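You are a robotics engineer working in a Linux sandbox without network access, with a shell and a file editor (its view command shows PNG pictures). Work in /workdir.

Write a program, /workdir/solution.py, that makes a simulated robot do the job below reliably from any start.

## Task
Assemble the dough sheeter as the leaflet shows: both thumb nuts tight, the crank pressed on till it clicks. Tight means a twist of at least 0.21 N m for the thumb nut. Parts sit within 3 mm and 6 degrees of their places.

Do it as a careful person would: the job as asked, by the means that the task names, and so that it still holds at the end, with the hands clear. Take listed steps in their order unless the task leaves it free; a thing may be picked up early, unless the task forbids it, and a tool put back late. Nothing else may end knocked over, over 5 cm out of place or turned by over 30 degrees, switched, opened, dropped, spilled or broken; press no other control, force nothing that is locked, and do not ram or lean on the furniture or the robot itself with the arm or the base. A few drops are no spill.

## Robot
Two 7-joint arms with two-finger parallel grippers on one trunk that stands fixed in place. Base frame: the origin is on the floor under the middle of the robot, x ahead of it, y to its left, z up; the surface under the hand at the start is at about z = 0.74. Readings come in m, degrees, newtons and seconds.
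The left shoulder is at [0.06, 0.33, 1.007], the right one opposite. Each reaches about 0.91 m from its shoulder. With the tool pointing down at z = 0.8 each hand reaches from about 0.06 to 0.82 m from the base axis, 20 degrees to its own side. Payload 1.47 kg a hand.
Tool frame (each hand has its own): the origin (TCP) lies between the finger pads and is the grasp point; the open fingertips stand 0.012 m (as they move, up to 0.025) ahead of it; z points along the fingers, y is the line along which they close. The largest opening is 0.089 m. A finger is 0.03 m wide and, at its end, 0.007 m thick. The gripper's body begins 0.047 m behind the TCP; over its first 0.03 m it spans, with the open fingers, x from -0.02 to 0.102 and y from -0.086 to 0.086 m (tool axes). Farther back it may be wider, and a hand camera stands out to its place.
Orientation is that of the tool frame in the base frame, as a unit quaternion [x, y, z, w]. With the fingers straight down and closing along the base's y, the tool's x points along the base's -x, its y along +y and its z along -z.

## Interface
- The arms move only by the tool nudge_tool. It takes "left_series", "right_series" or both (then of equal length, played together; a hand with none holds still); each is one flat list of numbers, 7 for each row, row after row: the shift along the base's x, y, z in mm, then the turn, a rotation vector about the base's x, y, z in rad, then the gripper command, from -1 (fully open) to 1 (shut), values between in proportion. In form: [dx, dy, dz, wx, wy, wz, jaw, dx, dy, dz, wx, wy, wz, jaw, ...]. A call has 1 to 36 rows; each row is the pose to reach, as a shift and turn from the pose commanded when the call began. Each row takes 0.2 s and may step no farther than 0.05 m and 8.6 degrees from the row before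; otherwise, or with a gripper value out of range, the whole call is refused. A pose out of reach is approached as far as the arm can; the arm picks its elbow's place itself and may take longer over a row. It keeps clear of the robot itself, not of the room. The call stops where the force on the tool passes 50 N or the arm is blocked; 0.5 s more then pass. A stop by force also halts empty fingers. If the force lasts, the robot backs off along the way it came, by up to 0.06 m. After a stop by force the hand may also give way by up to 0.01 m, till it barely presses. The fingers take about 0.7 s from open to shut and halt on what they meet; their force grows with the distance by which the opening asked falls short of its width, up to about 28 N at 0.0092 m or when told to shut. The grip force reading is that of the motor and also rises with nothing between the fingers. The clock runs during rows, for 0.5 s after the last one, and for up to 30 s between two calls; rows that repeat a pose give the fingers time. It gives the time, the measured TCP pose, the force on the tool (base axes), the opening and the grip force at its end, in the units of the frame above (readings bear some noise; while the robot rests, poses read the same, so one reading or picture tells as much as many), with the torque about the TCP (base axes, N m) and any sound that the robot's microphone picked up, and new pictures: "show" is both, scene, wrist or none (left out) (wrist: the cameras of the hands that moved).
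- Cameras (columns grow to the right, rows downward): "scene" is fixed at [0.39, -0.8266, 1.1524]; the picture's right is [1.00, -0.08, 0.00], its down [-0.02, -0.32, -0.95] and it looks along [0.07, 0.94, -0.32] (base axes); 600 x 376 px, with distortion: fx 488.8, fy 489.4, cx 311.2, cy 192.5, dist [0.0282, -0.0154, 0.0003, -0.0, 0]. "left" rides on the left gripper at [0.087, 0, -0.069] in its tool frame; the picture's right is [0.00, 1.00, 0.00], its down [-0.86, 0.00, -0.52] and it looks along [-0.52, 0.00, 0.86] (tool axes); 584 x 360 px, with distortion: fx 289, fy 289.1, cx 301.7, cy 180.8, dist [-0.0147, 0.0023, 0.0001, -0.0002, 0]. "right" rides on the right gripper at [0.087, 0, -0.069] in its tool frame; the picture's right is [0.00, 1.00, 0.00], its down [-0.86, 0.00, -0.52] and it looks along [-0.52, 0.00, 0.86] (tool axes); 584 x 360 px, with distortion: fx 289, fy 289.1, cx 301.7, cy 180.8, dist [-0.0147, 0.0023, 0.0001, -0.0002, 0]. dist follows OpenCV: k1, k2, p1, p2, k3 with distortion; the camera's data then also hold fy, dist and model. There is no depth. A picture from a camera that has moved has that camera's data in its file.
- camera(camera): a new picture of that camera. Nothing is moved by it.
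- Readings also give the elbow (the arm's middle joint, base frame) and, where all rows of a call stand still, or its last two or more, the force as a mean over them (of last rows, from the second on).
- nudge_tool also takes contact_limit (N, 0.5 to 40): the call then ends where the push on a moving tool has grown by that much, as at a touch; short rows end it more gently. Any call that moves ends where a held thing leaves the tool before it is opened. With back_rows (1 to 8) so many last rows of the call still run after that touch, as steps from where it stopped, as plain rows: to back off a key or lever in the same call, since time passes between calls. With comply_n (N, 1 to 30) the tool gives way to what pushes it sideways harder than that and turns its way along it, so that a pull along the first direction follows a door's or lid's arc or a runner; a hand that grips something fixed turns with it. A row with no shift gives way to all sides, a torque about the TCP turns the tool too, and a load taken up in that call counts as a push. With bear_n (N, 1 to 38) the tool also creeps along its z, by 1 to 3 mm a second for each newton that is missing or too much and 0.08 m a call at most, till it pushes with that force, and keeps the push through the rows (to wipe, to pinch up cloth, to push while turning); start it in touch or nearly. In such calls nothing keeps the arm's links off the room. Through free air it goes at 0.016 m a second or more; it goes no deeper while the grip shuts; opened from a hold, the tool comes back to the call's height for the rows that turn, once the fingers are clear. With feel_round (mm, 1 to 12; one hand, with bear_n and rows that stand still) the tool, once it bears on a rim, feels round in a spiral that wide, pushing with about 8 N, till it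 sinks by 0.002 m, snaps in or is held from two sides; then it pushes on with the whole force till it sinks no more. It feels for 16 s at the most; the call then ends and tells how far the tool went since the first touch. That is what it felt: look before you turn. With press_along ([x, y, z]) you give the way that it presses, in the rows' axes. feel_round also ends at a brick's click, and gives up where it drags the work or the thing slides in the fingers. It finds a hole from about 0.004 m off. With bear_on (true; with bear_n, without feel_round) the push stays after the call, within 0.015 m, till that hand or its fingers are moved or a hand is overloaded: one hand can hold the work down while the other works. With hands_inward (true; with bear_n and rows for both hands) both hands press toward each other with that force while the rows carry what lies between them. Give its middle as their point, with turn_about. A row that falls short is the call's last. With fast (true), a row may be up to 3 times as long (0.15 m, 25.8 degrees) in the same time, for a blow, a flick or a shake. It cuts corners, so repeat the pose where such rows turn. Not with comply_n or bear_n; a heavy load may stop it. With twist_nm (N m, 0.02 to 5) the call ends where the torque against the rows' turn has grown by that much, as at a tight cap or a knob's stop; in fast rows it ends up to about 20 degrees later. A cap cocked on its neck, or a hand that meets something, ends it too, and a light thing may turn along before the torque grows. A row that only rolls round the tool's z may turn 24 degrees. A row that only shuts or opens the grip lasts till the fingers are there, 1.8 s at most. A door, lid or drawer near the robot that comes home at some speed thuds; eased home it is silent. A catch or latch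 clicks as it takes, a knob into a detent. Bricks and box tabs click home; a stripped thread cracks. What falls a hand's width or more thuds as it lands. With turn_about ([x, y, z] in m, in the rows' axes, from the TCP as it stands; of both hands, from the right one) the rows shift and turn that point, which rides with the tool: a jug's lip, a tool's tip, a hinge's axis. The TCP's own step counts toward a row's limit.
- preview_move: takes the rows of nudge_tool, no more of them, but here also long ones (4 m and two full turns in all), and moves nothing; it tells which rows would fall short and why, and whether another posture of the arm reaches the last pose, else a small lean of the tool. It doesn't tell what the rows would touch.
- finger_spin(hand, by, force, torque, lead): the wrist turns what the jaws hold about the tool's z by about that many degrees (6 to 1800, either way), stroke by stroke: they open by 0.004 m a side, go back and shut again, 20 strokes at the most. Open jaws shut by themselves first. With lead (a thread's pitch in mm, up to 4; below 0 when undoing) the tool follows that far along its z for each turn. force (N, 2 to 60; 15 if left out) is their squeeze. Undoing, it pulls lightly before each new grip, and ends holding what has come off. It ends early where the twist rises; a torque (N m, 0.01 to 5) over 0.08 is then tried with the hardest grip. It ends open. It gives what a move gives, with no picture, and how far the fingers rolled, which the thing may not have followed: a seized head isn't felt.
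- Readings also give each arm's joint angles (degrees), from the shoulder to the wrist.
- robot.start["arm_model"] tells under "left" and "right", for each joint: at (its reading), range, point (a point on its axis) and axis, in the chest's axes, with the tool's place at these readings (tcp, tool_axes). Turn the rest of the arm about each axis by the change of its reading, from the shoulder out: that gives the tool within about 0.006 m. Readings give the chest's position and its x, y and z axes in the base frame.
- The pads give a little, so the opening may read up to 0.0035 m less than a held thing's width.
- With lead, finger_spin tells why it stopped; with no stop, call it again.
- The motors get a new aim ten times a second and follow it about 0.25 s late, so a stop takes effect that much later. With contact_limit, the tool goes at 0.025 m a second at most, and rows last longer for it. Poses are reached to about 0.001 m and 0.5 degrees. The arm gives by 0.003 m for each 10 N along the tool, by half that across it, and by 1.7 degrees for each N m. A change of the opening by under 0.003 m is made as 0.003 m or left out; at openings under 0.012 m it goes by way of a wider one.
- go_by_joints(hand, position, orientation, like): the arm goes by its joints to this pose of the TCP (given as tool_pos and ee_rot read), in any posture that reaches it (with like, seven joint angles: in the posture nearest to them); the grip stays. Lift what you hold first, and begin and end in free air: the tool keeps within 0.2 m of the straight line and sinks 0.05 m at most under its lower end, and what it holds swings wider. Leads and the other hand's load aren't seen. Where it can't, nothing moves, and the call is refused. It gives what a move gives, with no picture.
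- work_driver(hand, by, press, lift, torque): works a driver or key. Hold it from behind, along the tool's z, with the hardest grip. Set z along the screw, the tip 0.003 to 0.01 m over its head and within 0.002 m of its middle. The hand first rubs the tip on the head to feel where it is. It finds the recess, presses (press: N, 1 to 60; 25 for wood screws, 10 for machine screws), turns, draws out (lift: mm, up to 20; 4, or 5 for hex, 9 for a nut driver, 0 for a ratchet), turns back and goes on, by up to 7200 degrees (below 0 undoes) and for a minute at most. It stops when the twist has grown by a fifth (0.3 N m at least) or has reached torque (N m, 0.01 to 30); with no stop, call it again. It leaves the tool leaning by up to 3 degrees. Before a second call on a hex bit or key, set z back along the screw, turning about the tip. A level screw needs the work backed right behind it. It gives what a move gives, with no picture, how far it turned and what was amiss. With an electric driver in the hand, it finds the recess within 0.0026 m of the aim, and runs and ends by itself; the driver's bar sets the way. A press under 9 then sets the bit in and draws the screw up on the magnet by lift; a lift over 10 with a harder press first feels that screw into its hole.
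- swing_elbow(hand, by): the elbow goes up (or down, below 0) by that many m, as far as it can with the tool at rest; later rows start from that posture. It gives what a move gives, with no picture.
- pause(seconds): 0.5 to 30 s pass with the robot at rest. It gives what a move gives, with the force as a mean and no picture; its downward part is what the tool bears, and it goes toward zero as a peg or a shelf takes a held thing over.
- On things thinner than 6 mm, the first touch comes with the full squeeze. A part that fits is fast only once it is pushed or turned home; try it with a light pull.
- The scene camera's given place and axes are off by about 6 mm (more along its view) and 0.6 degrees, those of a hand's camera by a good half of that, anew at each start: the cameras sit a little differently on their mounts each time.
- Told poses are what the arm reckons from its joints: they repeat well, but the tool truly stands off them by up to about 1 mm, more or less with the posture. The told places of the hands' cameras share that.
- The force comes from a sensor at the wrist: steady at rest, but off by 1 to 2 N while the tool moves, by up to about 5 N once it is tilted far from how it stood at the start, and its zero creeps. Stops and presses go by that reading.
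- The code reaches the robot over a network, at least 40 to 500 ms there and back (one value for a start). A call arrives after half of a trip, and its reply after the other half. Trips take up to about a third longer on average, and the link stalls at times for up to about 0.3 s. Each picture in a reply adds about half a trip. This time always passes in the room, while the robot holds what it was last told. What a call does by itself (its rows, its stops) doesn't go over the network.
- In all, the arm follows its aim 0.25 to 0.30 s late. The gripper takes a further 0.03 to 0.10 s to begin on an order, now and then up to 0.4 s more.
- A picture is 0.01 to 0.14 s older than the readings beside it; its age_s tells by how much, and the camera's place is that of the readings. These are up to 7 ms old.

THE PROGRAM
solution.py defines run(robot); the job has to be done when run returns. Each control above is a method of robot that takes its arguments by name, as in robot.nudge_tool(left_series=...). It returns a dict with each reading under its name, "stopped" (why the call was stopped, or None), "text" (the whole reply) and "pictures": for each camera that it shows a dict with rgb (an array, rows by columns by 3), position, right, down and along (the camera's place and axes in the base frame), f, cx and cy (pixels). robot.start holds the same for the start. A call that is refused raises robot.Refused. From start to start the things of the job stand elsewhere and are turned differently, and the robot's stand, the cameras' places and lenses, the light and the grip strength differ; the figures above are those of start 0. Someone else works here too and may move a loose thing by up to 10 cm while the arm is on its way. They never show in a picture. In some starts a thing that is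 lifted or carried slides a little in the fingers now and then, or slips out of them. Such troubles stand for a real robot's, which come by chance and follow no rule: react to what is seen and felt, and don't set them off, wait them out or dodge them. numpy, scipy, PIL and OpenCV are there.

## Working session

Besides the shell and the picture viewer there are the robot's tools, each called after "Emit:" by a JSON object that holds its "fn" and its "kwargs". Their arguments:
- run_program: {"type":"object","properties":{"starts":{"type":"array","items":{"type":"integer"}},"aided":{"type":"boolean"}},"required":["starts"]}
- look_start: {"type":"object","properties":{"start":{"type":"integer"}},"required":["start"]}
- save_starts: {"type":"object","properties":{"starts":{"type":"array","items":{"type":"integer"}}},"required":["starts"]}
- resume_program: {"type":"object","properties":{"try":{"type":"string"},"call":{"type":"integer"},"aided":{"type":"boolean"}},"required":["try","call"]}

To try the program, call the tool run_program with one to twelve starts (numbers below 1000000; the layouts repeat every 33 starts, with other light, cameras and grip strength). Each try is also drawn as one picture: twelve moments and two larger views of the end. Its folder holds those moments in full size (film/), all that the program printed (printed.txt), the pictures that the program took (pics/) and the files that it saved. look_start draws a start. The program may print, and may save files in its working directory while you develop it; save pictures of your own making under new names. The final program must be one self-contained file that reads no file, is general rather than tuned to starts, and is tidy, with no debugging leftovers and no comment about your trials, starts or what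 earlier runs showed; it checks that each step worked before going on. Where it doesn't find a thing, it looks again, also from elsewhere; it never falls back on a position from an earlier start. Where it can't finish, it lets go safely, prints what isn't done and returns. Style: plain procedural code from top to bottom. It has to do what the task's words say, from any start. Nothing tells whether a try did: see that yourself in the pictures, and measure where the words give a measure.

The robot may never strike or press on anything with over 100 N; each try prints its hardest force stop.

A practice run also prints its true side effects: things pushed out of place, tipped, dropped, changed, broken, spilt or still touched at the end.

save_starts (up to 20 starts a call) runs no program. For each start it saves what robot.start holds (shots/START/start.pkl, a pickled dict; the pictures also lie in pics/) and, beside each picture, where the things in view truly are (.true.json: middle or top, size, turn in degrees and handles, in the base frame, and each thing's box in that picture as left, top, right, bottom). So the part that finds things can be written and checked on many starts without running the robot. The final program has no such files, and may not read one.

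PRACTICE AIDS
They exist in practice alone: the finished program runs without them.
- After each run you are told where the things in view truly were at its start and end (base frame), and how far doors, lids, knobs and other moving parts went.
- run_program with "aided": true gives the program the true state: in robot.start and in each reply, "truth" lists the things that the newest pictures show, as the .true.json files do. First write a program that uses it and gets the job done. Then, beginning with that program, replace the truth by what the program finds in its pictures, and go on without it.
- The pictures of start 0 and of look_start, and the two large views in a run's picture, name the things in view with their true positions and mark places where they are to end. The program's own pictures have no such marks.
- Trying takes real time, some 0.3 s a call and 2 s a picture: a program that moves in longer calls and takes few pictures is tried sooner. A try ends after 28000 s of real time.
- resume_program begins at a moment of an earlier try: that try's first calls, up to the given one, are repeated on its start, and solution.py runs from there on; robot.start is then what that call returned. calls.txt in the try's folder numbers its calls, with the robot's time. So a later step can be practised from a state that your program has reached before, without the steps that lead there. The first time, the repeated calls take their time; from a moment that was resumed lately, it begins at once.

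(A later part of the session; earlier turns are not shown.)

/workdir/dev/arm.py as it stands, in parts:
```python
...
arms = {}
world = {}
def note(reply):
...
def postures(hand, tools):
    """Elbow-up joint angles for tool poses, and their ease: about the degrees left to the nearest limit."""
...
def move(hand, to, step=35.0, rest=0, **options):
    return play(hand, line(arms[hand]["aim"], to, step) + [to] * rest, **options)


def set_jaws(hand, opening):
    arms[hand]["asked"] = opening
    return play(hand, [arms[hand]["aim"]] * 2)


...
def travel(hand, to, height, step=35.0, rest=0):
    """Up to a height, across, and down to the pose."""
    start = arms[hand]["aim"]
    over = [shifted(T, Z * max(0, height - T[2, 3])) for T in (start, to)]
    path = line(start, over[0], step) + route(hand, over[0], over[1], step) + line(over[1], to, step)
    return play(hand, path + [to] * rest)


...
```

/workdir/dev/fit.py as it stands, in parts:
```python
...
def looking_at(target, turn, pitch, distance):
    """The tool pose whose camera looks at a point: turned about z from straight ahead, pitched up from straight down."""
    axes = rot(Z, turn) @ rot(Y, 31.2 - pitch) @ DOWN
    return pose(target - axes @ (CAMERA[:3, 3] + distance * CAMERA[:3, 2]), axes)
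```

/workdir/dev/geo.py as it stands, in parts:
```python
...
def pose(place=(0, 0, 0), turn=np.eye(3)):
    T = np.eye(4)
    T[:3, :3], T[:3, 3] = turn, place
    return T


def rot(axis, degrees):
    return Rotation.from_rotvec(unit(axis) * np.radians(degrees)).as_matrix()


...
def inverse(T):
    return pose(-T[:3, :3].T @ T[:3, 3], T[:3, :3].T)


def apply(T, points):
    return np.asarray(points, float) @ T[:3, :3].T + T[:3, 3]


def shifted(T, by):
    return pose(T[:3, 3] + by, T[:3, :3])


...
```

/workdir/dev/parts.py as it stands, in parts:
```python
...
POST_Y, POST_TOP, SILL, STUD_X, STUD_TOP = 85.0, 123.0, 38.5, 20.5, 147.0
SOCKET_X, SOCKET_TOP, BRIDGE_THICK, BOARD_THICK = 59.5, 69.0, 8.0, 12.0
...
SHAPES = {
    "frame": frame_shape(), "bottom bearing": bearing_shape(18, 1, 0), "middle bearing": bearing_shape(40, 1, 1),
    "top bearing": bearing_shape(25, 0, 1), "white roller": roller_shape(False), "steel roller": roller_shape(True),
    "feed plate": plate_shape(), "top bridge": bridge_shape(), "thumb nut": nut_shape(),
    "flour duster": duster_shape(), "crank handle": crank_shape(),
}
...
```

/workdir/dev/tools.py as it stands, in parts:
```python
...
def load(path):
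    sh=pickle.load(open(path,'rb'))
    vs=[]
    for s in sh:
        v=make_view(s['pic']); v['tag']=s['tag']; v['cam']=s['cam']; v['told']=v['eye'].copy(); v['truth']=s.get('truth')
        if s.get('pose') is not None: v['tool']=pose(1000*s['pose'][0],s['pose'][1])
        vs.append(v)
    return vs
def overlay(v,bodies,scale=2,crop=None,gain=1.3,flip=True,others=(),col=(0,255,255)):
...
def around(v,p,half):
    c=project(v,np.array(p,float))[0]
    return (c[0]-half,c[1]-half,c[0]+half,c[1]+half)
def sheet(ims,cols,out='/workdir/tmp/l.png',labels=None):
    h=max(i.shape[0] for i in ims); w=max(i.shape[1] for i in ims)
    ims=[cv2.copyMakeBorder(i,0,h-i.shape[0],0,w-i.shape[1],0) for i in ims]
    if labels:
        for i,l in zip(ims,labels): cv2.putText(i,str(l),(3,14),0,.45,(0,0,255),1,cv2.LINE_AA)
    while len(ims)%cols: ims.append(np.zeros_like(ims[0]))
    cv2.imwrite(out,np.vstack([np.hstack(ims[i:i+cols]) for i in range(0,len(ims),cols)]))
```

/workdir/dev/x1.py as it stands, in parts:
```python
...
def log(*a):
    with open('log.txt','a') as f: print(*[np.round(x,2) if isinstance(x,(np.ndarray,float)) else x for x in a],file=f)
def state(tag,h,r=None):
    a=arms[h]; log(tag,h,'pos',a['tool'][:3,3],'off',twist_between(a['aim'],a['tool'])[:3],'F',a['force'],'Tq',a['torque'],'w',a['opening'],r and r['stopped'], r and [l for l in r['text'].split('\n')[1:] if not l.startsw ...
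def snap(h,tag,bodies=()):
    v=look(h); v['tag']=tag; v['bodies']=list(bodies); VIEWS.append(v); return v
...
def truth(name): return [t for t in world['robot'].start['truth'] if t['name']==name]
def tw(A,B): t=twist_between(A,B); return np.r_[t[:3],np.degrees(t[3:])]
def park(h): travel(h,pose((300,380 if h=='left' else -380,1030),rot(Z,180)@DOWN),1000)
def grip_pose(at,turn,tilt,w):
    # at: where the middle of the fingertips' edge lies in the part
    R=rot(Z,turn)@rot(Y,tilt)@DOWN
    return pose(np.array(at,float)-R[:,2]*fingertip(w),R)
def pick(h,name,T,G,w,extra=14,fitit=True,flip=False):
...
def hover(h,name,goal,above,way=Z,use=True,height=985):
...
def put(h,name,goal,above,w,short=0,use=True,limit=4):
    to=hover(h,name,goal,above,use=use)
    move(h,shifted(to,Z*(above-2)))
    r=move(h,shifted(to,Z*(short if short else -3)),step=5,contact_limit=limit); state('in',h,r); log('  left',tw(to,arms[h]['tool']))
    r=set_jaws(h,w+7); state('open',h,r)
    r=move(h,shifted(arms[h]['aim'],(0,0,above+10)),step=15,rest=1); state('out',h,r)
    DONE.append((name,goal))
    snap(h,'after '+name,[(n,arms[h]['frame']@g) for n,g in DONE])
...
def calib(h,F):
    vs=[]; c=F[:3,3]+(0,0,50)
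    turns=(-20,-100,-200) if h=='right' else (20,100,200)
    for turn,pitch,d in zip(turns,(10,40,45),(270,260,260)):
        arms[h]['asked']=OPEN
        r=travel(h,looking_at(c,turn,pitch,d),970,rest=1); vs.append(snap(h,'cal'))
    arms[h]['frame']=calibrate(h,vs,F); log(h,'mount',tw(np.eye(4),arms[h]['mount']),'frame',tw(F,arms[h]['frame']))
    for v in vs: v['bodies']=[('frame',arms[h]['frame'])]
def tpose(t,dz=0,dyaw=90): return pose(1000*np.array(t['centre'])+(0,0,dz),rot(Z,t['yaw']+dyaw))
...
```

```bash
cd /workdir/dev; cat x1.py x2.py tools.py build.py
```

```text
import pickle, time
LOG=[]; VIEWS=[]
def log(*a):
    with open('log.txt','a') as f: print(*[np.round(x,2) if isinstance(x,(np.ndarray,float)) else x for x in a],file=f)
def state(tag,h,r=None):
    a=arms[h]; log(tag,h,'pos',a['tool'][:3,3],'off',twist_between(a['aim'],a['tool'])[:3],'F',a['force'],'Tq',a['torque'],'w',a['opening'],r and r['stopped'], r and [l for l in r['text'].split('\n')[1:] if not l.startswith(('left','right','chest'))])
def snap(h,tag,bodies=()):
    v=look(h); v['tag']=tag; v['bodies']=list(bodies); VIEWS.append(v); return v
def dump():
    for v in VIEWS: v['image']=np.clip(v['image'],0,255).astype(np.float16)
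    pickle.dump(VIEWS,open('views.pkl','wb'))
def truth(name): return [t for t in world['robot'].start['truth'] if t['name']==name]
def tw(A,B): t=twist_between(A,B); return np.r_[t[:3],np.degrees(t[3:])]
def park(h): travel(h,pose((300,380 if h=='left' else -380,1030),rot(Z,180)@DOWN),1000)
def grip_pose(at,turn,tilt,w):
    # at: where the middle of the fingertips' edge lies in the part
    R=rot(Z,turn)@rot(Y,tilt)@DOWN
    return pose(np.array(at,float)-R[:,2]*fingertip(w),R)
def pick(h,name,T,G,w,extra=14,fitit=True,flip=False):
    if flip:
        c=[T@G,T@G@pose(turn=rot(Z,180))]; e=postures(h,c)[1]
        if e[1]>e[0]: G=G@pose(turn=rot(Z,180))
    tool=T@G
    arms[h]['asked']=min(OPEN,w+extra+30)
    travel(h,tool@pose((0,0,-50)),970,rest=1)
    v=snap(h,'pre '+name)
    T2,q=fit(SHAPES[name],T,[v],(6,4,3,2,1.5,1.5),spread(1.5,(.5,.5,3)))
    v['bodies']=[(name,T2)]; log('pre',name,tw(T,T2),q)
    if fitit: T=T2
    tool=T@G
    arms[h]['asked']=min(OPEN,w+extra)
    move(h,tool@pose((0,0,-25))); r=move(h,tool,contact_limit=6); state('down',h,r)
    arms[h]['held']=inverse(arms[h]['tool'])@T
    r=set_jaws(h,0); state('shut',h,r)
    r=move(h,shifted(arms[h]['aim'],(0,0,40)),step=10,rest=2); state('lift',h,r)
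def inhand(h,name,v):
    T=arms[h]['tool']@arms[h]['held']
    T2,q=fit(SHAPES[name],T,[v],(5,4,3,2,1.5,1.5),spread(1.5,3))
    v['bodies'].append((name,T2)); log('inhand',name,tw(arms[h]['held'],inverse(arms[h]['tool'])@T2),q)
    return inverse(arms[h]['tool'])@T2
def hover(h,name,goal,above,way=Z,use=True,height=985):
    a=arms[h]
    r=travel(h,shifted(a['frame']@goal,way*above)@inverse(a['held']),height,rest=2); state('hover',h,r)
    v=snap(h,'hover '+name)
    held=inhand(h,name,v)
    if use: a['held']=held
    F,q=fit(SHAPES['frame'],a['frame'],[v],(4,3,2,1.5),spread(1,.2),[(SHAPES[name],a['tool']@a['held'])]+[(SHAPES[n],a['frame']@g) for n,g in DONE])
    v['bodies'].append(('frame',F)); log('frame',tw(a['frame'],F),q)
    return F@goal@inverse(a['held'])
def put(h,name,goal,above,w,short=0,use=True,limit=4):
    to=hover(h,name,goal,above,use=use)
    move(h,shifted(to,Z*(above-2)))
    r=move(h,shifted(to,Z*(short if short else -3)),step=5,contact_limit=limit); state('in',h,r); log('  left',tw(to,arms[h]['tool']))
    r=set_jaws(h,w+7); state('open',h,r)
    r=move(h,shifted(arms[h]['aim'],(0,0,above+10)),step=15,rest=1); state('out',h,r)
    DONE.append((name,goal))
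    snap(h,'after '+name,[(n,arms[h]['frame']@g) for n,g in DONE])
DONE=[]
def calib(h,F):
    vs=[]; c=F[:3,3]+(0,0,50)
    turns=(-20,-100,-200) if h=='right' else (20,100,200)
    for turn,pitch,d in zip(turns,(10,40,45),(270,260,260)):
        arms[h]['asked']=OPEN
        r=travel(h,looking_at(c,turn,pitch,d),970,rest=1); vs.append(snap(h,'cal'))
    arms[h]['frame']=calibrate(h,vs,F); log(h,'mount',tw(np.eye(4),arms[h]['mount']),'frame',tw(F,arms[h]['frame']))
    for v in vs: v['bodies']=[('frame',arms[h]['frame'])]
def tpose(t,dz=0,dyaw=90): return pose(1000*np.array(t['centre'])+(0,0,dz),rot(Z,t['yaw']+dyaw))
def run(robot):
    set_up_arms(robot)
    try: job(robot)
    finally: dump()
def job(robot):
    F=pose((475,30,752))
    park('left'); calib('right',F); park('right'); calib('left',F)
    h='left'
    for name,H,z,gr in (('bottom bearing',18,SILL+9,11),('middle bearing',40,SILL+38,15),('top bearing',25,SILL+70.5,14)):
        for t,s in zip(truth(name),(-1,1)):
            T=tpose(t); G=grip_pose((0,0,H/2-gr),0,0,23)
            pick(h,name,T,G,23,flip=True)
            goal=pose((0,s*POST_Y,z))
            if (goal@inverse(arms[h]['held']))[0,0]<0: goal=goal@pose(turn=rot(Z,180))
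            tcp=z+H/2-gr+25
            put(h,name,goal,POST_TOP+10-(z-H/2),23,short=max(0,103-tcp))
        if name!='top bearing':
            name='white roller' if H==18 else 'steel roller'
            T=pose(1000*np.array(truth(name)[0]['centre'])+(0,0 if H==18 else 11,0))
            pick(h,name,T,grip_pose((0,-20,-8),-90,0,36),36)
            z=SILL+(17 if H==18 else 57)
            put(h,name,pose((0,0,z)),POST_TOP+15-z,36)
    park('left')
import pickle,sys
from geo import *
def load(path):
    sh=pickle.load(open(path,'rb'))
    vs=[]
    for s in sh:
        v=make_view(s['pic']); v['tag']=s['tag']; v['cam']=s['cam']; v['told']=v['eye'].copy(); v['truth']=s.get('truth')
        if s.get('pose') is not None: v['tool']=pose(1000*s['pose'][0],s['pose'][1])
        vs.append(v)
    return vs
def overlay(v,bodies,scale=2,crop=None,gain=1.3,flip=True,others=(),col=(0,255,255)):
    im=v['image'][:,:,::-1]
    im=(255*(np.clip(im/255.*gain,0,1))**0.8).astype(np.uint8)
    if crop is None: crop=(0,0,im.shape[1],im.shape[0])
    M=np.array([[scale,0,-crop[0]*scale],[0,scale,-crop[1]*scale]],float)
    im=cv2.warpAffine(im,M,(int((crop[2]-crop[0])*scale),int((crop[3]-crop[1])*scale)),flags=cv2.INTER_CUBIC)
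    for k,(sh,T) in enumerate(bodies):
        idx=seen_edges(v,sh,T,[b for j,b in enumerate(bodies) if j!=k]+list(others))
        px=(project(v,apply(T,sh['edges'][idx,0]))[0]-crop[:2])*scale
        for p in px: cv2.circle(im,(int(p[0]*16),int(p[1]*16)),12,col,-1,cv2.LINE_AA,4)
    return np.ascontiguousarray(im[::-1,::-1]) if flip else im
def around(v,p,half):
    c=project(v,np.array(p,float))[0]
    return (c[0]-half,c[1]-half,c[0]+half,c[1]+half)
def sheet(ims,cols,out='/workdir/tmp/l.png',labels=None):
    h=max(i.shape[0] for i in ims); w=max(i.shape[1] for i in ims)
    ims=[cv2.copyMakeBorder(i,0,h-i.shape[0],0,w-i.shape[1],0) for i in ims]
    if labels:
        for i,l in zip(ims,labels): cv2.putText(i,str(l),(3,14),0,.45,(0,0,255),1,cv2.LINE_AA)
    while len(ims)%cols: ims.append(np.zeros_like(ims[0]))
    cv2.imwrite(out,np.vstack([np.hstack(ims[i:i+cols]) for i in range(0,len(ims),cols)]))
import sys,re
out=[]
for f in sys.argv[1:]:
    s=open(f'/workdir/dev/{f}.py').read()
    s=re.sub(r'^from (geo|parts|arm|fit|see|plan|job|dbg) import \*\n','',s,flags=re.M)
    out.append(s.strip('\n'))
open('/workdir/solution.py','w').write('\n\n\n'.join(out)+'\n')
```

View /workdir/runs/007_start15/film.png

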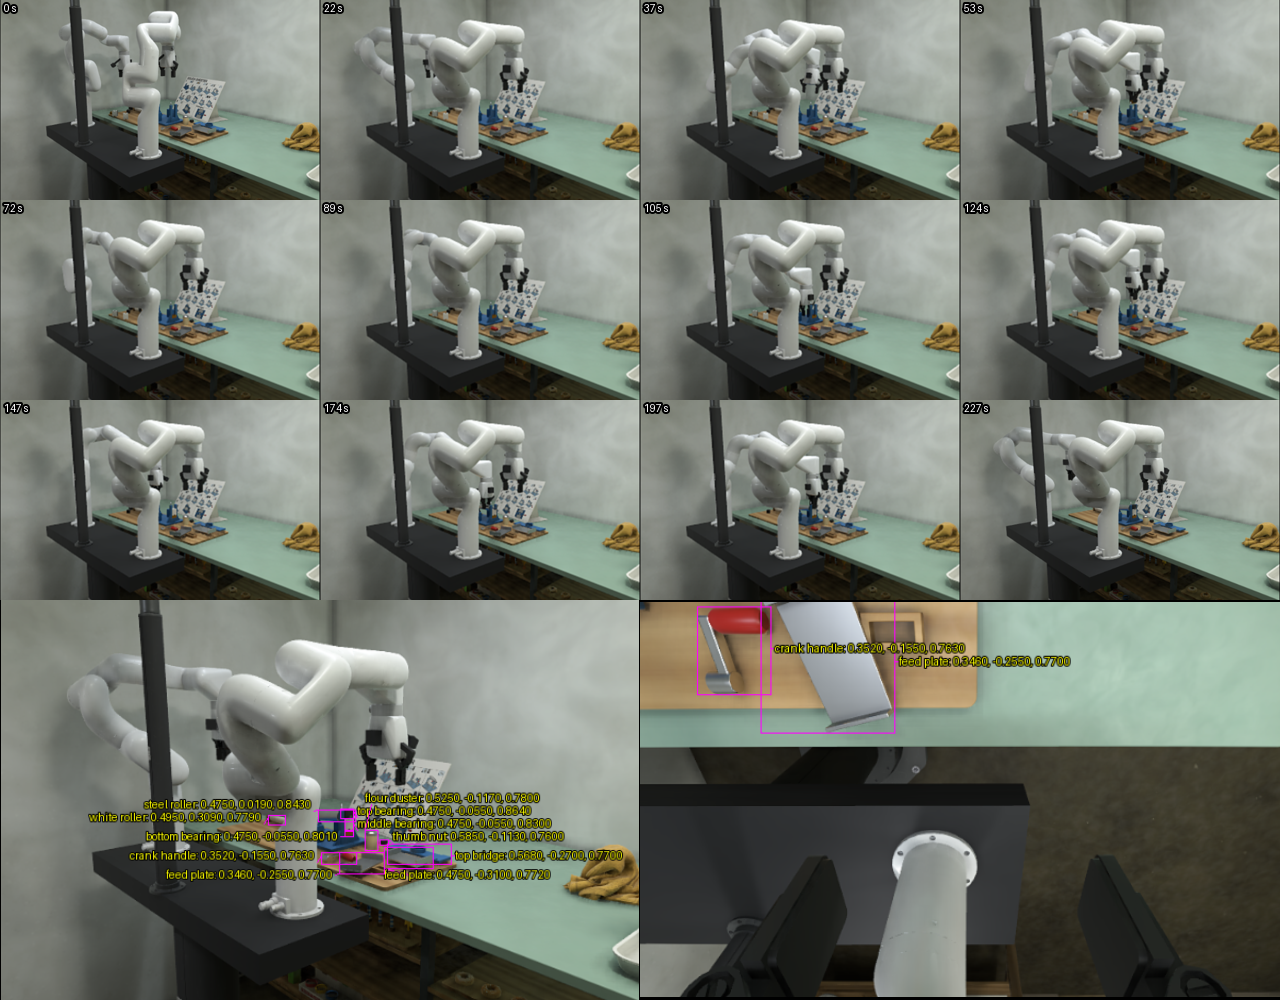

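```bash
cd /workdir/dev; ls ../runs ../runs/007_start15; cat > v1.py <<'E'
import pickle,sys
from parts import *
from tools import *
vs=pickle.load(open(sys.argv[1]+'/views.pkl','rb'))
if len(sys.argv)==2:
    print([(i,v['tag']) for i,v in enumerate(vs)]); sys.exit()
ims=[];labs=[]
half=int(sys.argv[3]) if len(sys.argv)>3 else 0
for i in eval(sys.argv[2]):
    v=vs[i]; v['image']=v['image'].astype(np.float32)
    b=[(SHAPES[n],T) for n,T in v['bodies']]
    if half: ims.append(overlay(v,b,scale=200/half,crop=around(v,b[0][1][:3,3],half)))
    else: ims.append(overlay(v,b,scale=1.3))
    labs.append(f"{i} {v['tag']}")
sheet(ims,4 if half else 2,labels=labs)
E
python3 v1.py ../runs/007_start15; head -20 ../runs/007_start15/calls.txt
```

```text
../runs:
003_start0
004_start0
005_start0
006_start0
006_start1
007_start15

../runs/007_start15:
calls.txt
film
film.png
log.txt
pics
printed.txt
solution.py
views.pkl
[(0, 'cal'), (1, 'cal'), (2, 'cal'), (3, 'cal'), (4, 'cal'), (5, 'cal'), (6, 'pre bottom bearing'), (7, 'hover bottom bearing'), (8, 'after bottom bearing'), (9, 'pre bottom bearing'), (10, 'hover bottom bearing'), (11, 'after bottom bearing'), (12, 'pre white roller'), (13, 'hover white roller'), (14, 'after white roller'), (15, 'pre middle bearing'), (16, 'hover middle bearing'), (17, 'after middle bearing'), (18, 'pre middle bearing'), (19, 'hover middle bearing'), (20, 'after middle bearing'), (21, 'pre steel roller'), (22, 'hover steel roller'), (23, 'after steel roller'), (24, 'pre top bearing'), (25, 'hover top bearing'), (26, 'after top bearing'), (27, 'pre top bearing'), (28, 'hover top bearing'), (29, 'after top bearing')]
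1 5.0 s nudge_tool
2 6.3 s nudge_tool
3 8.8 s nudge_tool
4 8.9 s camera
5 13.1 s nudge_tool
6 13.2 s camera
7 17.5 s nudge_tool
8 17.6 s camera
9 22.0 s nudge_tool
10 27.9 s nudge_tool
11 28.0 s camera
12 32.1 s nudge_tool
13 32.2 s camera
14 36.6 s nudge_tool
15 36.7 s camera
16 41.5 s nudge_tool
17 41.6 s camera
18 42.5 s nudge_tool
19 44.2 s nudge_tool
20 45.5 s nudge_tool
```

```bash
cd /workdir/dev; python3 v1.py ../runs/007_start15 "[7,8,16,22,25,26]"
```

```text
(no output)
```

View /workdir/tmp/l.png

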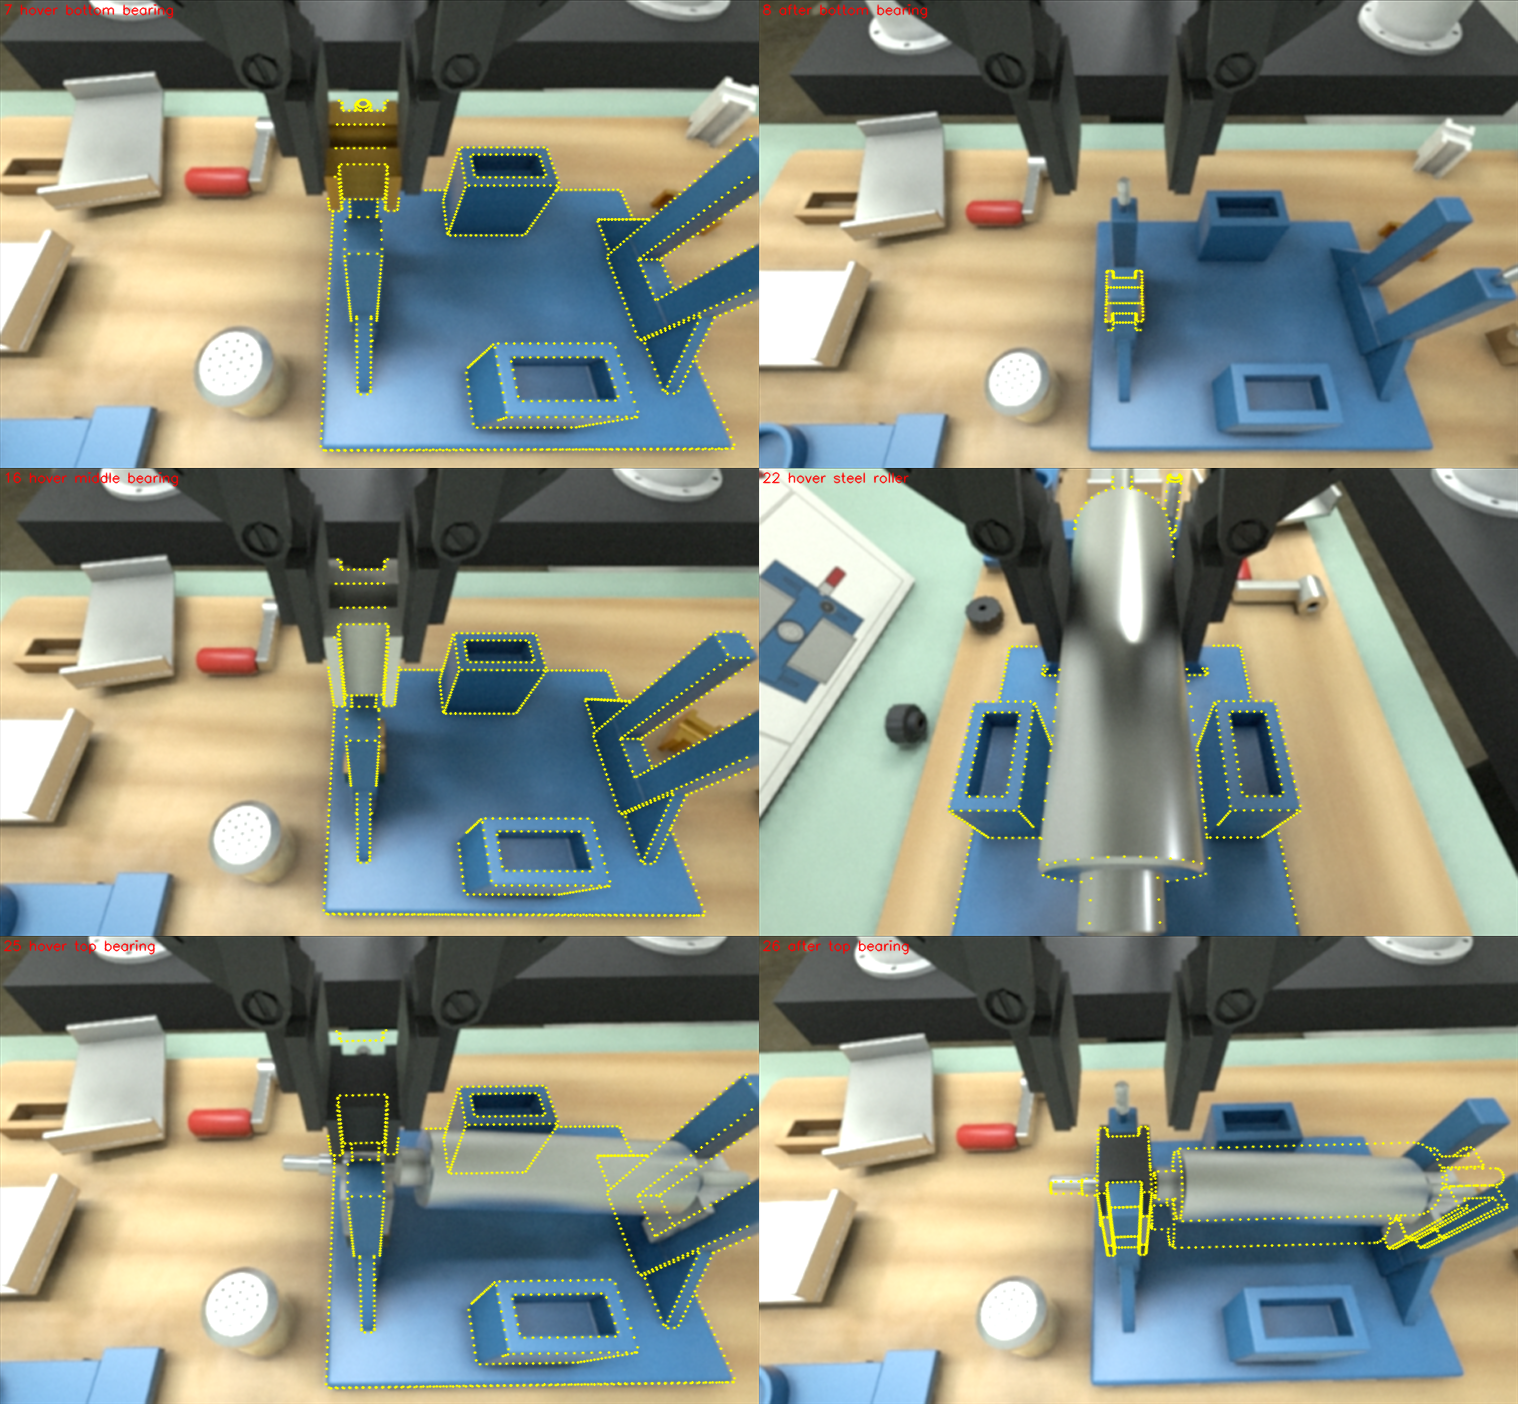

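```bash
cd /workdir/dev; python3 - <<'E'
import pickle,json,glob
for s in (15,):
    seen={}
    for f in glob.glob(f'../shots/{s}/pics/*.true.json'):
        d=json.load(open(f))
        L=d if isinstance(d,list) else d.get('things',d)
        for t in L: seen[(t['name'],tuple(round(x,3) for x in t['centre']))]={k:v for k,v in t.items() if k not in('box','name','centre')}
    for k,v in sorted(seen.items()): print(k,v)
E
cat ../runs/007_start15/printed.txt | tail -30 | cut -c1-400
```

```text
('bottom bearing', (0.319, 0.425, 0.761)) {'size': [0.023, 0.034, 0.018], 'yaw': 42.0, 'tilt': 0, 'foot_top_z': [0.752, 0.77]}
('bottom bearing', (0.408, 0.182, 0.761)) {'size': [0.023, 0.034, 0.018], 'yaw': -13.0, 'tilt': 0, 'foot_top_z': [0.752, 0.77]}
('crank handle', (0.353, -0.155, 0.763)) {'size': [0.077, 0.022, 0.07], 'yaw': 0.0, 'tilt': 90, 'foot_top_z': [0.752, 0.774]}
('feed plate', (0.346, -0.255, 0.77)) {'size': [0.12, 0.07, 0.036], 'yaw': 14.0, 'tilt': 3, 'foot_top_z': [0.75, 0.79]}
('feed plate', (0.475, -0.31, 0.772)) {'size': [0.12, 0.07, 0.036], 'yaw': -90.0, 'tilt': 0, 'foot_top_z': [0.754, 0.79]}
('flour duster', (0.525, -0.117, 0.78)) {'size': [0.037, 0.037, 0.057], 'yaw': 111.0, 'tilt': 0, 'foot_top_z': [0.752, 0.809]}
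('middle bearing', (0.302, 0.36, 0.772)) {'size': [0.023, 0.034, 0.04], 'yaw': -144.0, 'tilt': 0, 'foot_top_z': [0.752, 0.792]}
('middle bearing', (0.315, 0.245, 0.772)) {'size': [0.023, 0.034, 0.04], 'yaw': 58.0, 'tilt': 0, 'foot_top_z': [0.752, 0.792]}
('sheeter frame', (0.475, 0.03, 0.825)) {'size': [0.216, 0.17, 0.147], 'yaw': -90.0, 'tilt': 0, 'foot_top_z': [0.752, 0.899]}
('steel roller', (0.564, 0.299, 0.779)) {'size': [0.036, 0.036, 0.222], 'yaw': 0.0, 'tilt': 90, 'foot_top_z': [0.758, 0.8]}
('thumb nut', (0.585, -0.113, 0.76)) {'size': [0.028, 0.028, 0.017], 'yaw': 67.0, 'tilt': 0, 'foot_top_z': [0.752, 0.769]}
('thumb nut', (0.622, -0.02, 0.754)) {'size': [0.028, 0.028, 0.017], 'yaw': -90.0, 'tilt': 90, 'foot_top_z': [0.735, 0.773]}
('top bearing', (0.424, 0.374, 0.765)) {'size': [0.023, 0.034, 0.025], 'yaw': -46.0, 'tilt': 0, 'foot_top_z': [0.752, 0.777]}
('top bearing', (0.497, 0.444, 0.765)) {'size': [0.023, 0.034, 0.025], 'yaw': 80.0, 'tilt': 0, 'foot_top_z': [0.752, 0.777]}
('top bridge', (0.568, -0.27, 0.77)) {'size': [0.2, 0.058, 0.021], 'yaw': -90.0, 'tilt': 0, 'foot_top_z': [0.76, 0.781]}
('white roller', (0.494, 0.31, 0.779)) {'size': [0.036, 0.036, 0.2], 'yaw': 0.0, 'tilt': 90, 'foot_top_z': [0.758, 0.8]}
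```

```bash
cd /workdir/dev; cat > x3.py <<'E'
def fresh(h,name,near):
    c=np.array(near)
    for turn in (20,70):
        travel(h,looking_at(c,turn,10,300),970,rest=1)
        ts=[t for t in world['robot'].camera(camera=h)['truth'] if t['name']==name]
        log('fresh',ts)
        if ts: return min(ts,key=lambda t:np.linalg.norm(1000*np.array(t['centre'])-c))
def show(h,name,turn=0):
    o='left' if h=='right' else 'right'; s=1 if h=='right' else -1
    a=arms[h]
    T=a['tool']@a['held']
    at=np.array((430,-120*s,1040))
    travel(h,shifted(a['tool'],at-T[:3,3]),1000,rest=1)
    for t,p in ((-75*s,115),(-45*s,95)):
        travel(o,looking_at(at,t,p,170),1000,rest=2)
        snap(o,'show '+name,[(name,a['tool']@a['held'])])
    park(o)
def job(robot):
    F=pose((475,30,752))
    park('left'); calib('right',F); park('right'); calib('left',F)
    h='left'
    for name,H,z,gr in (('bottom bearing',18,49,11),('middle bearing',40,78,15),('top bearing',25,112,14)):
        for t,s in zip(truth(name),(-1,1)):
            T=tpose(t); G=grip_pose((0,0,H/2-gr),0,0,23)
            pick(h,name,T,G,23,flip=True)
            goal=pose((0,s*POST_Y,z))
            if (goal@inverse(arms[h]['held']))[0,0]<0: goal=goal@pose(turn=rot(Z,180))
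            tcp=z+H/2-gr+25
            put(h,name,goal,POST_TOP+10-(z-H/2),23,short=max(0,103-tcp))
        if name!='top bearing':
            name='white roller' if H==18 else 'steel roller'
            T=pose(1000*np.array(truth(name)[0]['centre'])+(0,0 if H==18 else 11,0))
            pick(h,name,T,grip_pose((0,-20,-8),-90,0,36),36)
            z=58 if H==18 else 98
            put(h,name,pose((0,0,z)),POST_TOP+15-z,36)
    park('left')
    h='right'; name='feed plate'
    for t,s in zip(sorted(truth(name),key=lambda t:t['tilt']),(1,-1)):
        T=tpose(t,dz=-3.7)
        cands=[grip_pose((0,57.75*e,7),turn,0,4) for e in (-1,1) for turn in (0,180)]
        goals=[pose((s*SOCKET_X,0,SOCKET_TOP),rot(Z,k)) for k in (0,180)]
        best=max(((min(postures(h,[T@G,F@g@G])[1]),i,j) for i,G in enumerate(cands) for j,g in enumerate(goals)))
        log('plate',best)
        pick(h,name,T,cands[best[1]],4,extra=12)
        if s==1: show(h,name)
        put(h,name,goals[best[2]],40,4+5)
    name='top bridge'; T=pose((568,-270,760))
    pick(h,name,T,grip_pose((0,0,1),-90,0,46),46,flip=True)
    show(h,name)
    put(h,name,pose((0,0,124.5)),32,46)
    name='thumb nut'; t=[t for t in truth(name) if t['tilt']==0][0]
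    pick(h,name,tpose(t,dyaw=-t['yaw']),grip_pose((0,0,-4),0,0,27),27)
    show(h,name)
    goal=pose((-STUD_X,-POST_Y,STUD_TOP+8.5))
    to=hover(h,name,goal,12)
    move(h,shifted(to,Z*6))
    r=move(h,shifted(to,Z*-20),step=5,contact_limit=4); state('nut in',h,r); log('  left',tw(to,arms[h]['tool']))
    snap(h,'nut on')
    for k in range(4):
        r=note(robot.finger_spin(hand=h,by=1800,force=15,torque=0.3,lead=1.0)); arms[h]['aim']=arms[h]['tool']; state('spin',h,r); log(r['text'].split('\n')[0]); log('  left',tw(to,arms[h]['tool']))
        snap(h,'spun')
        if r['stopped']: break
    arms[h]['asked']=45
    move(h,shifted(arms[h]['aim'],(0,0,40)),step=15,rest=1); snap(h,'nut done')
    name='crank handle'; T=pose((475-150.5,30-165+11.5,752+10.5),rot(Y,-90))
    G=inverse(T)@grip_pose(apply(T,(0,-18.2,-27.5))+(0,0,-7),0,0,8)
    pick(h,name,T,G,8,extra=12)
    show(h,name)
    goal=pose((0,-121.5,98),rot(Y,-90))
    to=hover(h,name,goal,8,way=-Y)
    r=move(h,shifted(to,Y*25),step=3,contact_limit=5); state('crank in',h,r); log('  left',tw(to,arms[h]['tool']))
    snap(h,'crank in')
    for lim in (8,8,8):
        r=move(h,shifted(arms[h]['aim'],Y*10),step=1,contact_limit=lim); state('crank press',h,r); log('  left',tw(to,arms[h]['tool']))
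        if 'click' in r['text']: break
    snap(h,'crank pressed')
    r=set_jaws(h,18); state('open',h,r)
    move(h,shifted(arms[h]['aim'],(0,0,50)),step=15,rest=3); snap(h,'crank done')
    name='flour duster'
    pick(h,name,tpose(truth(name)[0],dyaw=-truth(name)[0]['yaw']),grip_pose((0,0,10),-90,0,37),37)
    put(h,name,pose((0,0,132.5+28.5)),25,37)
    for turn,p in ((60,70),(0,60),(100,50)):
        travel(h,looking_at(np.array((475,0,850)),turn,p,230),1020,rest=1); snap(h,'end')
    park(h)
E
python3 build.py geo parts arm fit x1 x3
```

```text
(no output)
```

Emit:
{"fn": "run_program", "kwargs": {"starts": [48], "aided": true}}

```text
start 48: the program ran to its end; ended at 719 s after 251 calls; force stops 0; side effects: sheeter nut0 on the floor; picture: runs/008_start48/film.png
truly, at the start (base frame, m): bottom bearing middle [0.319, 0.425, 0.761], turned 42.0 degrees; bottom bearing middle [0.408, 0.182, 0.761], turned -13.0 degrees; middle bearing middle [0.315, 0.245, 0.772], turned 58.0 degrees; middle bearing middle [0.302, 0.36, 0.772], turned -144.0 degrees; top bearing middle [0.497, 0.444, 0.765], turned 80.0 degrees; top bearing middle [0.424, 0.374, 0.765], turned -45.0 degrees; white roller middle [0.494, 0.31, 0.779], turned 0.0 degrees; steel roller middle [0.564, 0.299, 0.779], turned 0.0 degrees; feed plate middle [0.475, -0.31, 0.772], turned -90.0 degrees; feed plate middle [0.346, -0.255, 0.77], turned 14.0 degrees; top bridge middle [0.568, -0.27, 0.77], turned -90.0 degrees; flour duster middle [0.525, -0.117, 0.78], turned 111.0 degrees; thumb nut middle [0.585, -0.113, 0.76], turned 67.0 degrees; thumb nut middle [0.622, -0.02, 0.754], turned -90.0 degrees; crank handle middle [0.353, -0.155, 0.763], turned 0.0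 degrees; sheeter frame middle [0.475, 0.03, 0.825], turned -90.0 degrees
truly, at the end (base frame, m): bottom bearing middle [0.475, -0.055, 0.801], turned 90.0 degrees; middle bearing middle [0.475, -0.055, 0.83], turned 90.0 degrees; middle bearing middle [0.475, 0.115, 0.83], turned -90.0 degrees; top bearing middle [0.475, -0.054, 0.863], turned 90.0 degrees; top bearing middle [0.397, -0.007, 0.838], turned -100.0 degrees; white roller middle [0.476, 0.03, 0.81], turned 0.0 degrees; steel roller middle [0.476, 0.019, 0.85], turned 180.0 degrees; feed plate middle [0.535, 0.029, 0.83], turned -90.0 degrees; feed plate middle [0.415, 0.03, 0.826], turned 90.0 degrees; top bridge middle [0.616, -0.056, 0.761], turned -129.0 degrees; flour duster middle [0.484, -0.132, 0.77], turned 87.0 degrees; thumb nut middle [0.619, 0.046, 0.754], turned -95.0 degrees; crank handle middle [0.483, -0.116, 0.825], turned -10.0 degrees
```

```bash
cd /workdir/dev; grep -n "" ../runs/008_start48/log.txt | sed -n '78,400p' | cut -c1-230 | sed 's/; the commanded pose.*//' | grep -v "^[0-9]*:down\|^[0-9]*:open"; python3 v1.py ../runs/008_start48
```

```text
79:out left pos [474.8 -54.1 929.1] off [-0.22  0.22  0.26] F [0.2 0.1 0.1] Tq [ 0.    0.03 -0.01] w 29.5 None []
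80:pre top bearing [ 0.23 -0.57 -0.01  0.    0.07 -0.54] 0.59
82:shut left pos [423.8 373.9 789. ] off [-0.45  0.47  0.57] F [ 0.1  0.2 -0.1] Tq [-0.04  0.    0.01] w 23.2 None []
83:lift left pos [424.3 373.7 828.6] off [0.05 0.27 0.17] F [ 0.2  0.1 -0.1] Tq [-0.01  0.04 -0.01] w 23.2 None []
84:hover left pos [475.6 115.5 921.9] off [ 0.12  0.31 -0.12] F [ 0.1  0.1 -0.3] Tq [-0.02  0.01 -0.01] w 23.2 None []
85:inhand top bearing [ 0.61  0.48  0.36  0.48 -0.07  0.12] 0.41
86:frame [ 0.25 -0.25  0.46  0.01 -0.03  0.  ] 0.41
87:in left pos [474.6 115.8 886.9] off [-0.41  0.2   0.56] F [ 0.4  0.  -0.1] Tq [-0.04  0.04  0.  ] w 23.2 None []
88:  left [-0.41  0.2  -2.44  0.19 -0.39 -0.  ]
90:out left pos [474.7 115.3 929.8] off [-0.31 -0.3  -0.04] F [ 0.   0.4 -0.1] Tq [-0.06  0.   -0.01] w 29.5 None []
91:plate (np.float64(29.42740307366546), 3, 0)
92:pre feed plate [-0.25 -1.61 -0.73  0.05 -0.26  0.15] 0.43
94:shut right pos [ 473.7 -253.3  798.7] off [-0.76  0.59 -0.47] F [-0.6  0.7  0. ] Tq [-0.07 -0.04 -0.01] w 4.7 None []
95:lift right pos [ 473.8 -253.7  838.8] off [-0.66  0.19 -0.37] F [ 0.   0.4 -1.1] Tq [0.03 0.   0.01] w 4.7 None []
96:hover right pos [533.6  86.5 891.2] off [-0.6   0.35 -1.04] F [-0.3 -0.1 -1.6] Tq [ 0.11 -0.03  0.  ] w 4.7 None []
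97:inhand feed plate [ 1.05  0.83 -0.7   0.18  0.58  0.2 ] 0.49
98:frame [ 0.02 -0.12 -0.53 -0.08  0.    0.03] 0.45
99:in right pos [533.4  87.4 853. ] off [0. 0. 0.] F [ 0.3 -0.2 -1.6] Tq [ 0.1  -0.01  0.02] w 4.7 stopped in row 9 (right hand): the force on the tool changed by as much as was asked
100:  left [ 0.15  0.28  2.25 -0.    0.21 -0.01]
102:out right pos [532.8  86.9 903. ] off [-0.6 -0.5  0. ] F [ 0.1 -0.2  0. ] Tq [0.02 0.02 0.  ] w 16.1 None []
103:plate (np.float64(15.362525870029515), 1, 1)
104:pre feed plate [-0.68 -0.97 -0.23 -0.19  0.02  0.19] 0.26
106:shut right pos [ 401.  -241.7  797.4] off [-0.31  0.01 -0.16] F [0.3 0.2 0.3] Tq [-0.03 -0.04  0.01] w 4.7 None []
107:lift right pos [ 400.8 -242.   838.1] off [-0.51 -0.29  0.54] F [ 0.1 -0.3 -1.6] Tq [ 0.07 -0.07  0.  ] w 4.7 None []
108:hover right pos [414.5  85.8 892.3] off [-1.09 -0.03  0.01] F [ 0.   0.1 -1.6] Tq [0.08 0.   0.  ] w 4.7 None []
109:inhand feed plate [-0.66 -0.87  0.1  -0.49 -0.57  0.21] 0.43
110:frame [ 0.32 -0.07  0.   -0.11  0.01  0.04] 0.37
111:in right pos [416.2  87.  853.9] off [0. 0. 0.] F [ 2.1  0.7 -1.7] Tq [ 0.13 -0.14  0.09] w 5.3 stopped in row 9 (right hand): the force on the tool changed by as much as was asked
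112:  left [ 0.87 -0.04  2.09  0.15 -0.07  0.04]
114:out right pos [414.7  87.2 903.8] off [-1.5  0.2 -0.1] F [ 0.3 -0.1 -0.3] Tq [ 0.01  0.05 -0.01] w 16.1 None []
115:pre top bridge [-0.07 -1.31 -0.53 -0.13 -0.03  0.08] 0.51
117:shut right pos [ 566.1 -271.2  783.9] off [-1.82  0.06  0.23] F [ 0.5 -0.2  0.3] Tq [ 0.05  0.   -0.02] w 45.9 None []
118:lift right pos [ 566.8 -271.6  823.8] off [-1.12 -0.34  0.13] F [-0.3 -0.1 -2. ] Tq [ 0.01 -0.05 -0.01] w 45.9 None []
119:hover right pos [472.7  29.1 934.9] off [-1.18  0.15  2.41] F [0.5 0.7 2.9] Tq [-0.32  0.07  0.03] w 45.9 None []
120:inhand top bridge [ 0.13 -0.14 -0.11 -0.31 -0.12 -0.12] 0.11
121:frame [ 0.05  0.    0.02  0.   -0.   -0.  ] 0.73
122:in right pos [472.5  28.7 923.3] off [0. 0. 0.] F [-0.2 -0.7 -1.1] Tq [ 0.18 -0.03  0.  ] w 45.9 stopped in row 4 (right hand): the force on the tool changed by as much as was asked
123:  left [-1.7  -0.07 22.9  -0.05  0.17  0.15]
125:out right pos [472.8  27.6 965.5] off [ 0.3 -1.1  0.2] F [0.1 0.  0.4] Tq [ 0.    0.02 -0.01] w 52.4 None []
126:pre thumb nut [ 0.29 -1.37 -0.05  0.03  0.01 -0.  ] 0.5
128:shut right pos [ 586.  -114.7  781. ] off [ 0.71 -0.32  0.23] F [-0.2 -0.1  0.1] Tq [ 0.02 -0.02  0.  ] w 27.6 None []
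129:lift right pos [ 585.7 -115.2  821.1] off [ 0.41 -0.82  0.33] F [ 0.  -0.2  0. ] Tq [0.04 0.01 0.  ] w 27.6 None []
130:hover right pos [456.  -57.1 939.2] off [ 0.53 -0.46 -0.25] F [-0.2 -0.2  0.2] Tq [ 0.03 -0.02 -0.01] w 27.6 None []
131:inhand thumb nut [ 0.17 -1.08  0.59 -0.48  1.92 -0.  ] 0.38
132:frame [-0.18 -0.2   0.53 -0.11 -0.02  0.02] 0.43
133:nut in right pos [455.  -55.3 936. ] off [0. 0. 0.] F [-0.1  0.1  1. ] Tq [-0.03 -0.01  0.  ] w 27.6 stopped in row 2 (right hand): the force on the tool changed by as much as was asked
134:  left [ 0.25 -0.05  7.27  0.2   0.48 -0.19]
135:spin right pos [454.1 -54.1 936.3] off [0. 0. 0.] F [-0.3 -0.2  0.3] Tq [ 0.04 -0.04 -0.01] w 41.5 None ['fingers rolled: 1200.0', 'strokes: 7']
136:t: 425.7
137:  left [-0.65  1.15  7.57 -0.89  1.42 59.22]
138:spin right pos [454.3 -54.4 934.8] off [0. 0. 0.] F [0.4 0.1 0. ] Tq [-0.01  0.07 -0.01] w 41.2 None ['fingers rolled: 890.0', 'strokes: 6']
139:t: 485.3
140:  left [-0.45  0.85  6.07 -1.41  2.02 69.04]
141:spin right pos [454.8 -55.3 935.1] off [0. 0. 0.] F [-0.1 -0.1  0.7] Tq [ 0.02 -0.01  0.  ] w 41.2 None ['fingers rolled: 900.0', 'strokes: 6']
142:t: 545.1
143:  left [ 5.000e-02 -5.000e-02  6.370e+00 -2.140e+00  2.140e+00  6.851e+01]
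144:spin right pos [454.1 -55.  932.7] off [0. 0. 0.] F [-0.3  0.3  0.5] Tq [-0.04 -0.03  0.  ] w 0.0 the grip shut on nothing ['heard: thud, thud, thud', 'fingers rolled: 720.0', 'strokes: 5', 'stopped: the grip shut on nothing']
145:t: 605.6
146:  left [  -0.65    0.25    3.97    1.97   -1.55 -111.67]
147:pre crank handle [-0.56  1.97 -0.02  0.06  0.08  0.13] 0.27
149:shut right pos [ 350.9 -140.1  780.6] off [-0.61 -0.42  0.41] F [0.  0.  0.3] Tq [-0.01  0.03 -0.01] w 10.9 None []
150:lift right pos [ 351.  -139.7  821. ] off [-0.51 -0.02  0.81] F [-0.1  0.1 -0.9] Tq [ 0.    0.01 -0.01] w 10.9 None []
151:hover right pos [ 502.4 -119.8  869.2] off [-0.13 -0.68  0.47] F [-0.2  0.5 -0.5] Tq [-0.06 -0.01 -0.01] w 10.9 None []
152:inhand crank handle [-0.48 -0.44 -0.07  1.59  0.39  0.91] 0.35
153:frame [-0.17  0.03 -0.58  0.03 -0.01 -0.06] 0.29
154:crank in right pos [ 502.1 -106.3  868. ] off [0. 0. 0.] F [-0.5 -0.2 -1.9] Tq [-0.06 -0.06  0.01] w 10.9 stopped in row 8 (right hand): the force on the tool changed by as much as was asked
155:  left [ 0.21  4.53  0.32 -0.84  0.27 -0.43]
156:crank press right pos [502.  -95.7 868.5] off [-0.1  0.6  0.5] F [ 0.  -1.1 -1.9] Tq [ 0.02 -0.04  0.02] w 10.9 None []
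157:  left [ 0.11 15.13  0.82 -0.96  0.15 -0.43]
158:crank press right pos [503.  -93.5 868. ] off [0. 0. 0.] F [ 0.  -1.6 -1.3] Tq [-0.03 -0.04  0.  ] w 10.9 stopped in row 10 (right hand): the force on the tool changed by as much as was asked
159:  left [ 1.11 17.33  0.32 -1.41  0.27 -0.55]
160:crank press right pos [503.  -93.5 868.4] off [0. 0. 0.] F [-0.2 -1.5 -2.2] Tq [-0.07 -0.09 -0.02] w 11.2 stopped in row 7 (right hand): the force on the tool changed by as much as was asked
161:  left [ 1.11 17.33  0.72 -1.18 -0.08 -0.44]
163:pre flour duster [ 0.07 -0.31 -0.28 -0.04 -0.05 -0.15] 0.12
165:shut right pos [ 524.2 -117.1  832. ] off [-0.1 -0.7 -0.4] F [0.  0.  0.2] Tq [ 0.    0.02 -0.01] w 0.0 None []
166:lift right pos [ 523.8 -116.5  871.7] off [-0.5 -0.1 -0.7] F [0.  0.1 0.1] Tq [ 0.    0.01 -0.01] w 0.0 None []
167:hover right pos [474.6  29.1 990.5] off [ 0.16 -0.59 -0.24] F [-0.3 -0.1  0.5] Tq [ 0.02 -0.03 -0.01] w 0.0 None []
168:inhand flour duster [-0.22  0.25 -0.14 -1.04  0.49  0.02] 0.1
169:frame [ 0.08 -0.02  0.58 -0.02  0.    0.02] 0.45
170:in right pos [475.2  29.8 962.3] off [-0.02 -0.62 -0.87] F [0.3 0.2 0.2] Tq [-0.02  0.06  0.  ] w 0.0 None []
171:  left [-0.02 -0.62 -3.87  0.1  -0.18 -0.4 ]
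173:out right pos [475.4  29.7 998.2] off [ 0.18 -0.72  0.03] F [0.1 0.  0.2] Tq [ 0.02  0.02 -0.01] w 43.7 None []
[(0, 'cal'), (1, 'cal'), (2, 'cal'), (3, 'cal'), (4, 'cal'), (5, 'cal'), (6, 'pre bottom bearing'), (7, 'hover bottom bearing'), (8, 'after bottom bearing'), (9, 'pre bottom bearing'), (10, 'hover bottom bearing'), (11, 'after bottom bearing'), (12, 'pre white roller'), (13, 'hover white roller'), (14, 'after white roller'), (15, 'pre middle bearing'), (16, 'hover middle bearing'), (17, 'after middle bearing'), (18, 'pre middle bearing'), (19, 'hover middle bearing'), (20, 'after middle bearing'), (21, 'pre steel roller'), (22, 'hover steel roller'), (23, 'after steel roller'), (24, 'pre top bearing'), (25, 'hover top bearing'), (26, 'after top bearing'), (27, 'pre top bearing'), (28, 'hover top bearing'), (29, 'after top bearing'), (30, 'pre feed plate'), (31, 'show feed plate'), (32, 'show feed plate'), (33, 'hover feed plate'), (34, 'after feed plate'), (35, 'pre feed plate'), (36, 'hover feed plate'), (37, 'after feed plate'), (38, 'pre top bridge'), (39, 'show top bridge'), (40, 'show top bridge'), (41, 'hover top bridge'), (42, 'after top bridge'), (43, 'pre thumb nut'), (44, 'show thumb nut'), (45, 'show thumb nut'), (46, 'hover thumb nut'), (47, 'nut on'), (48, 'spun'), (49, 'spun'), (50, 'spun'), (51, 'spun'), (52, 'nut done'), (53, 'pre crank handle'), (54, 'show crank handle'), (55, 'show crank handle'), (56, 'hover crank handle'), (57, 'crank in'), (58, 'crank pressed'), (59, 'crank done'), (60, 'pre flour duster'), (61, 'hover flour duster'), (62, 'after flour duster'), (63, 'end'), (64, 'end'), (65, 'end')]
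```

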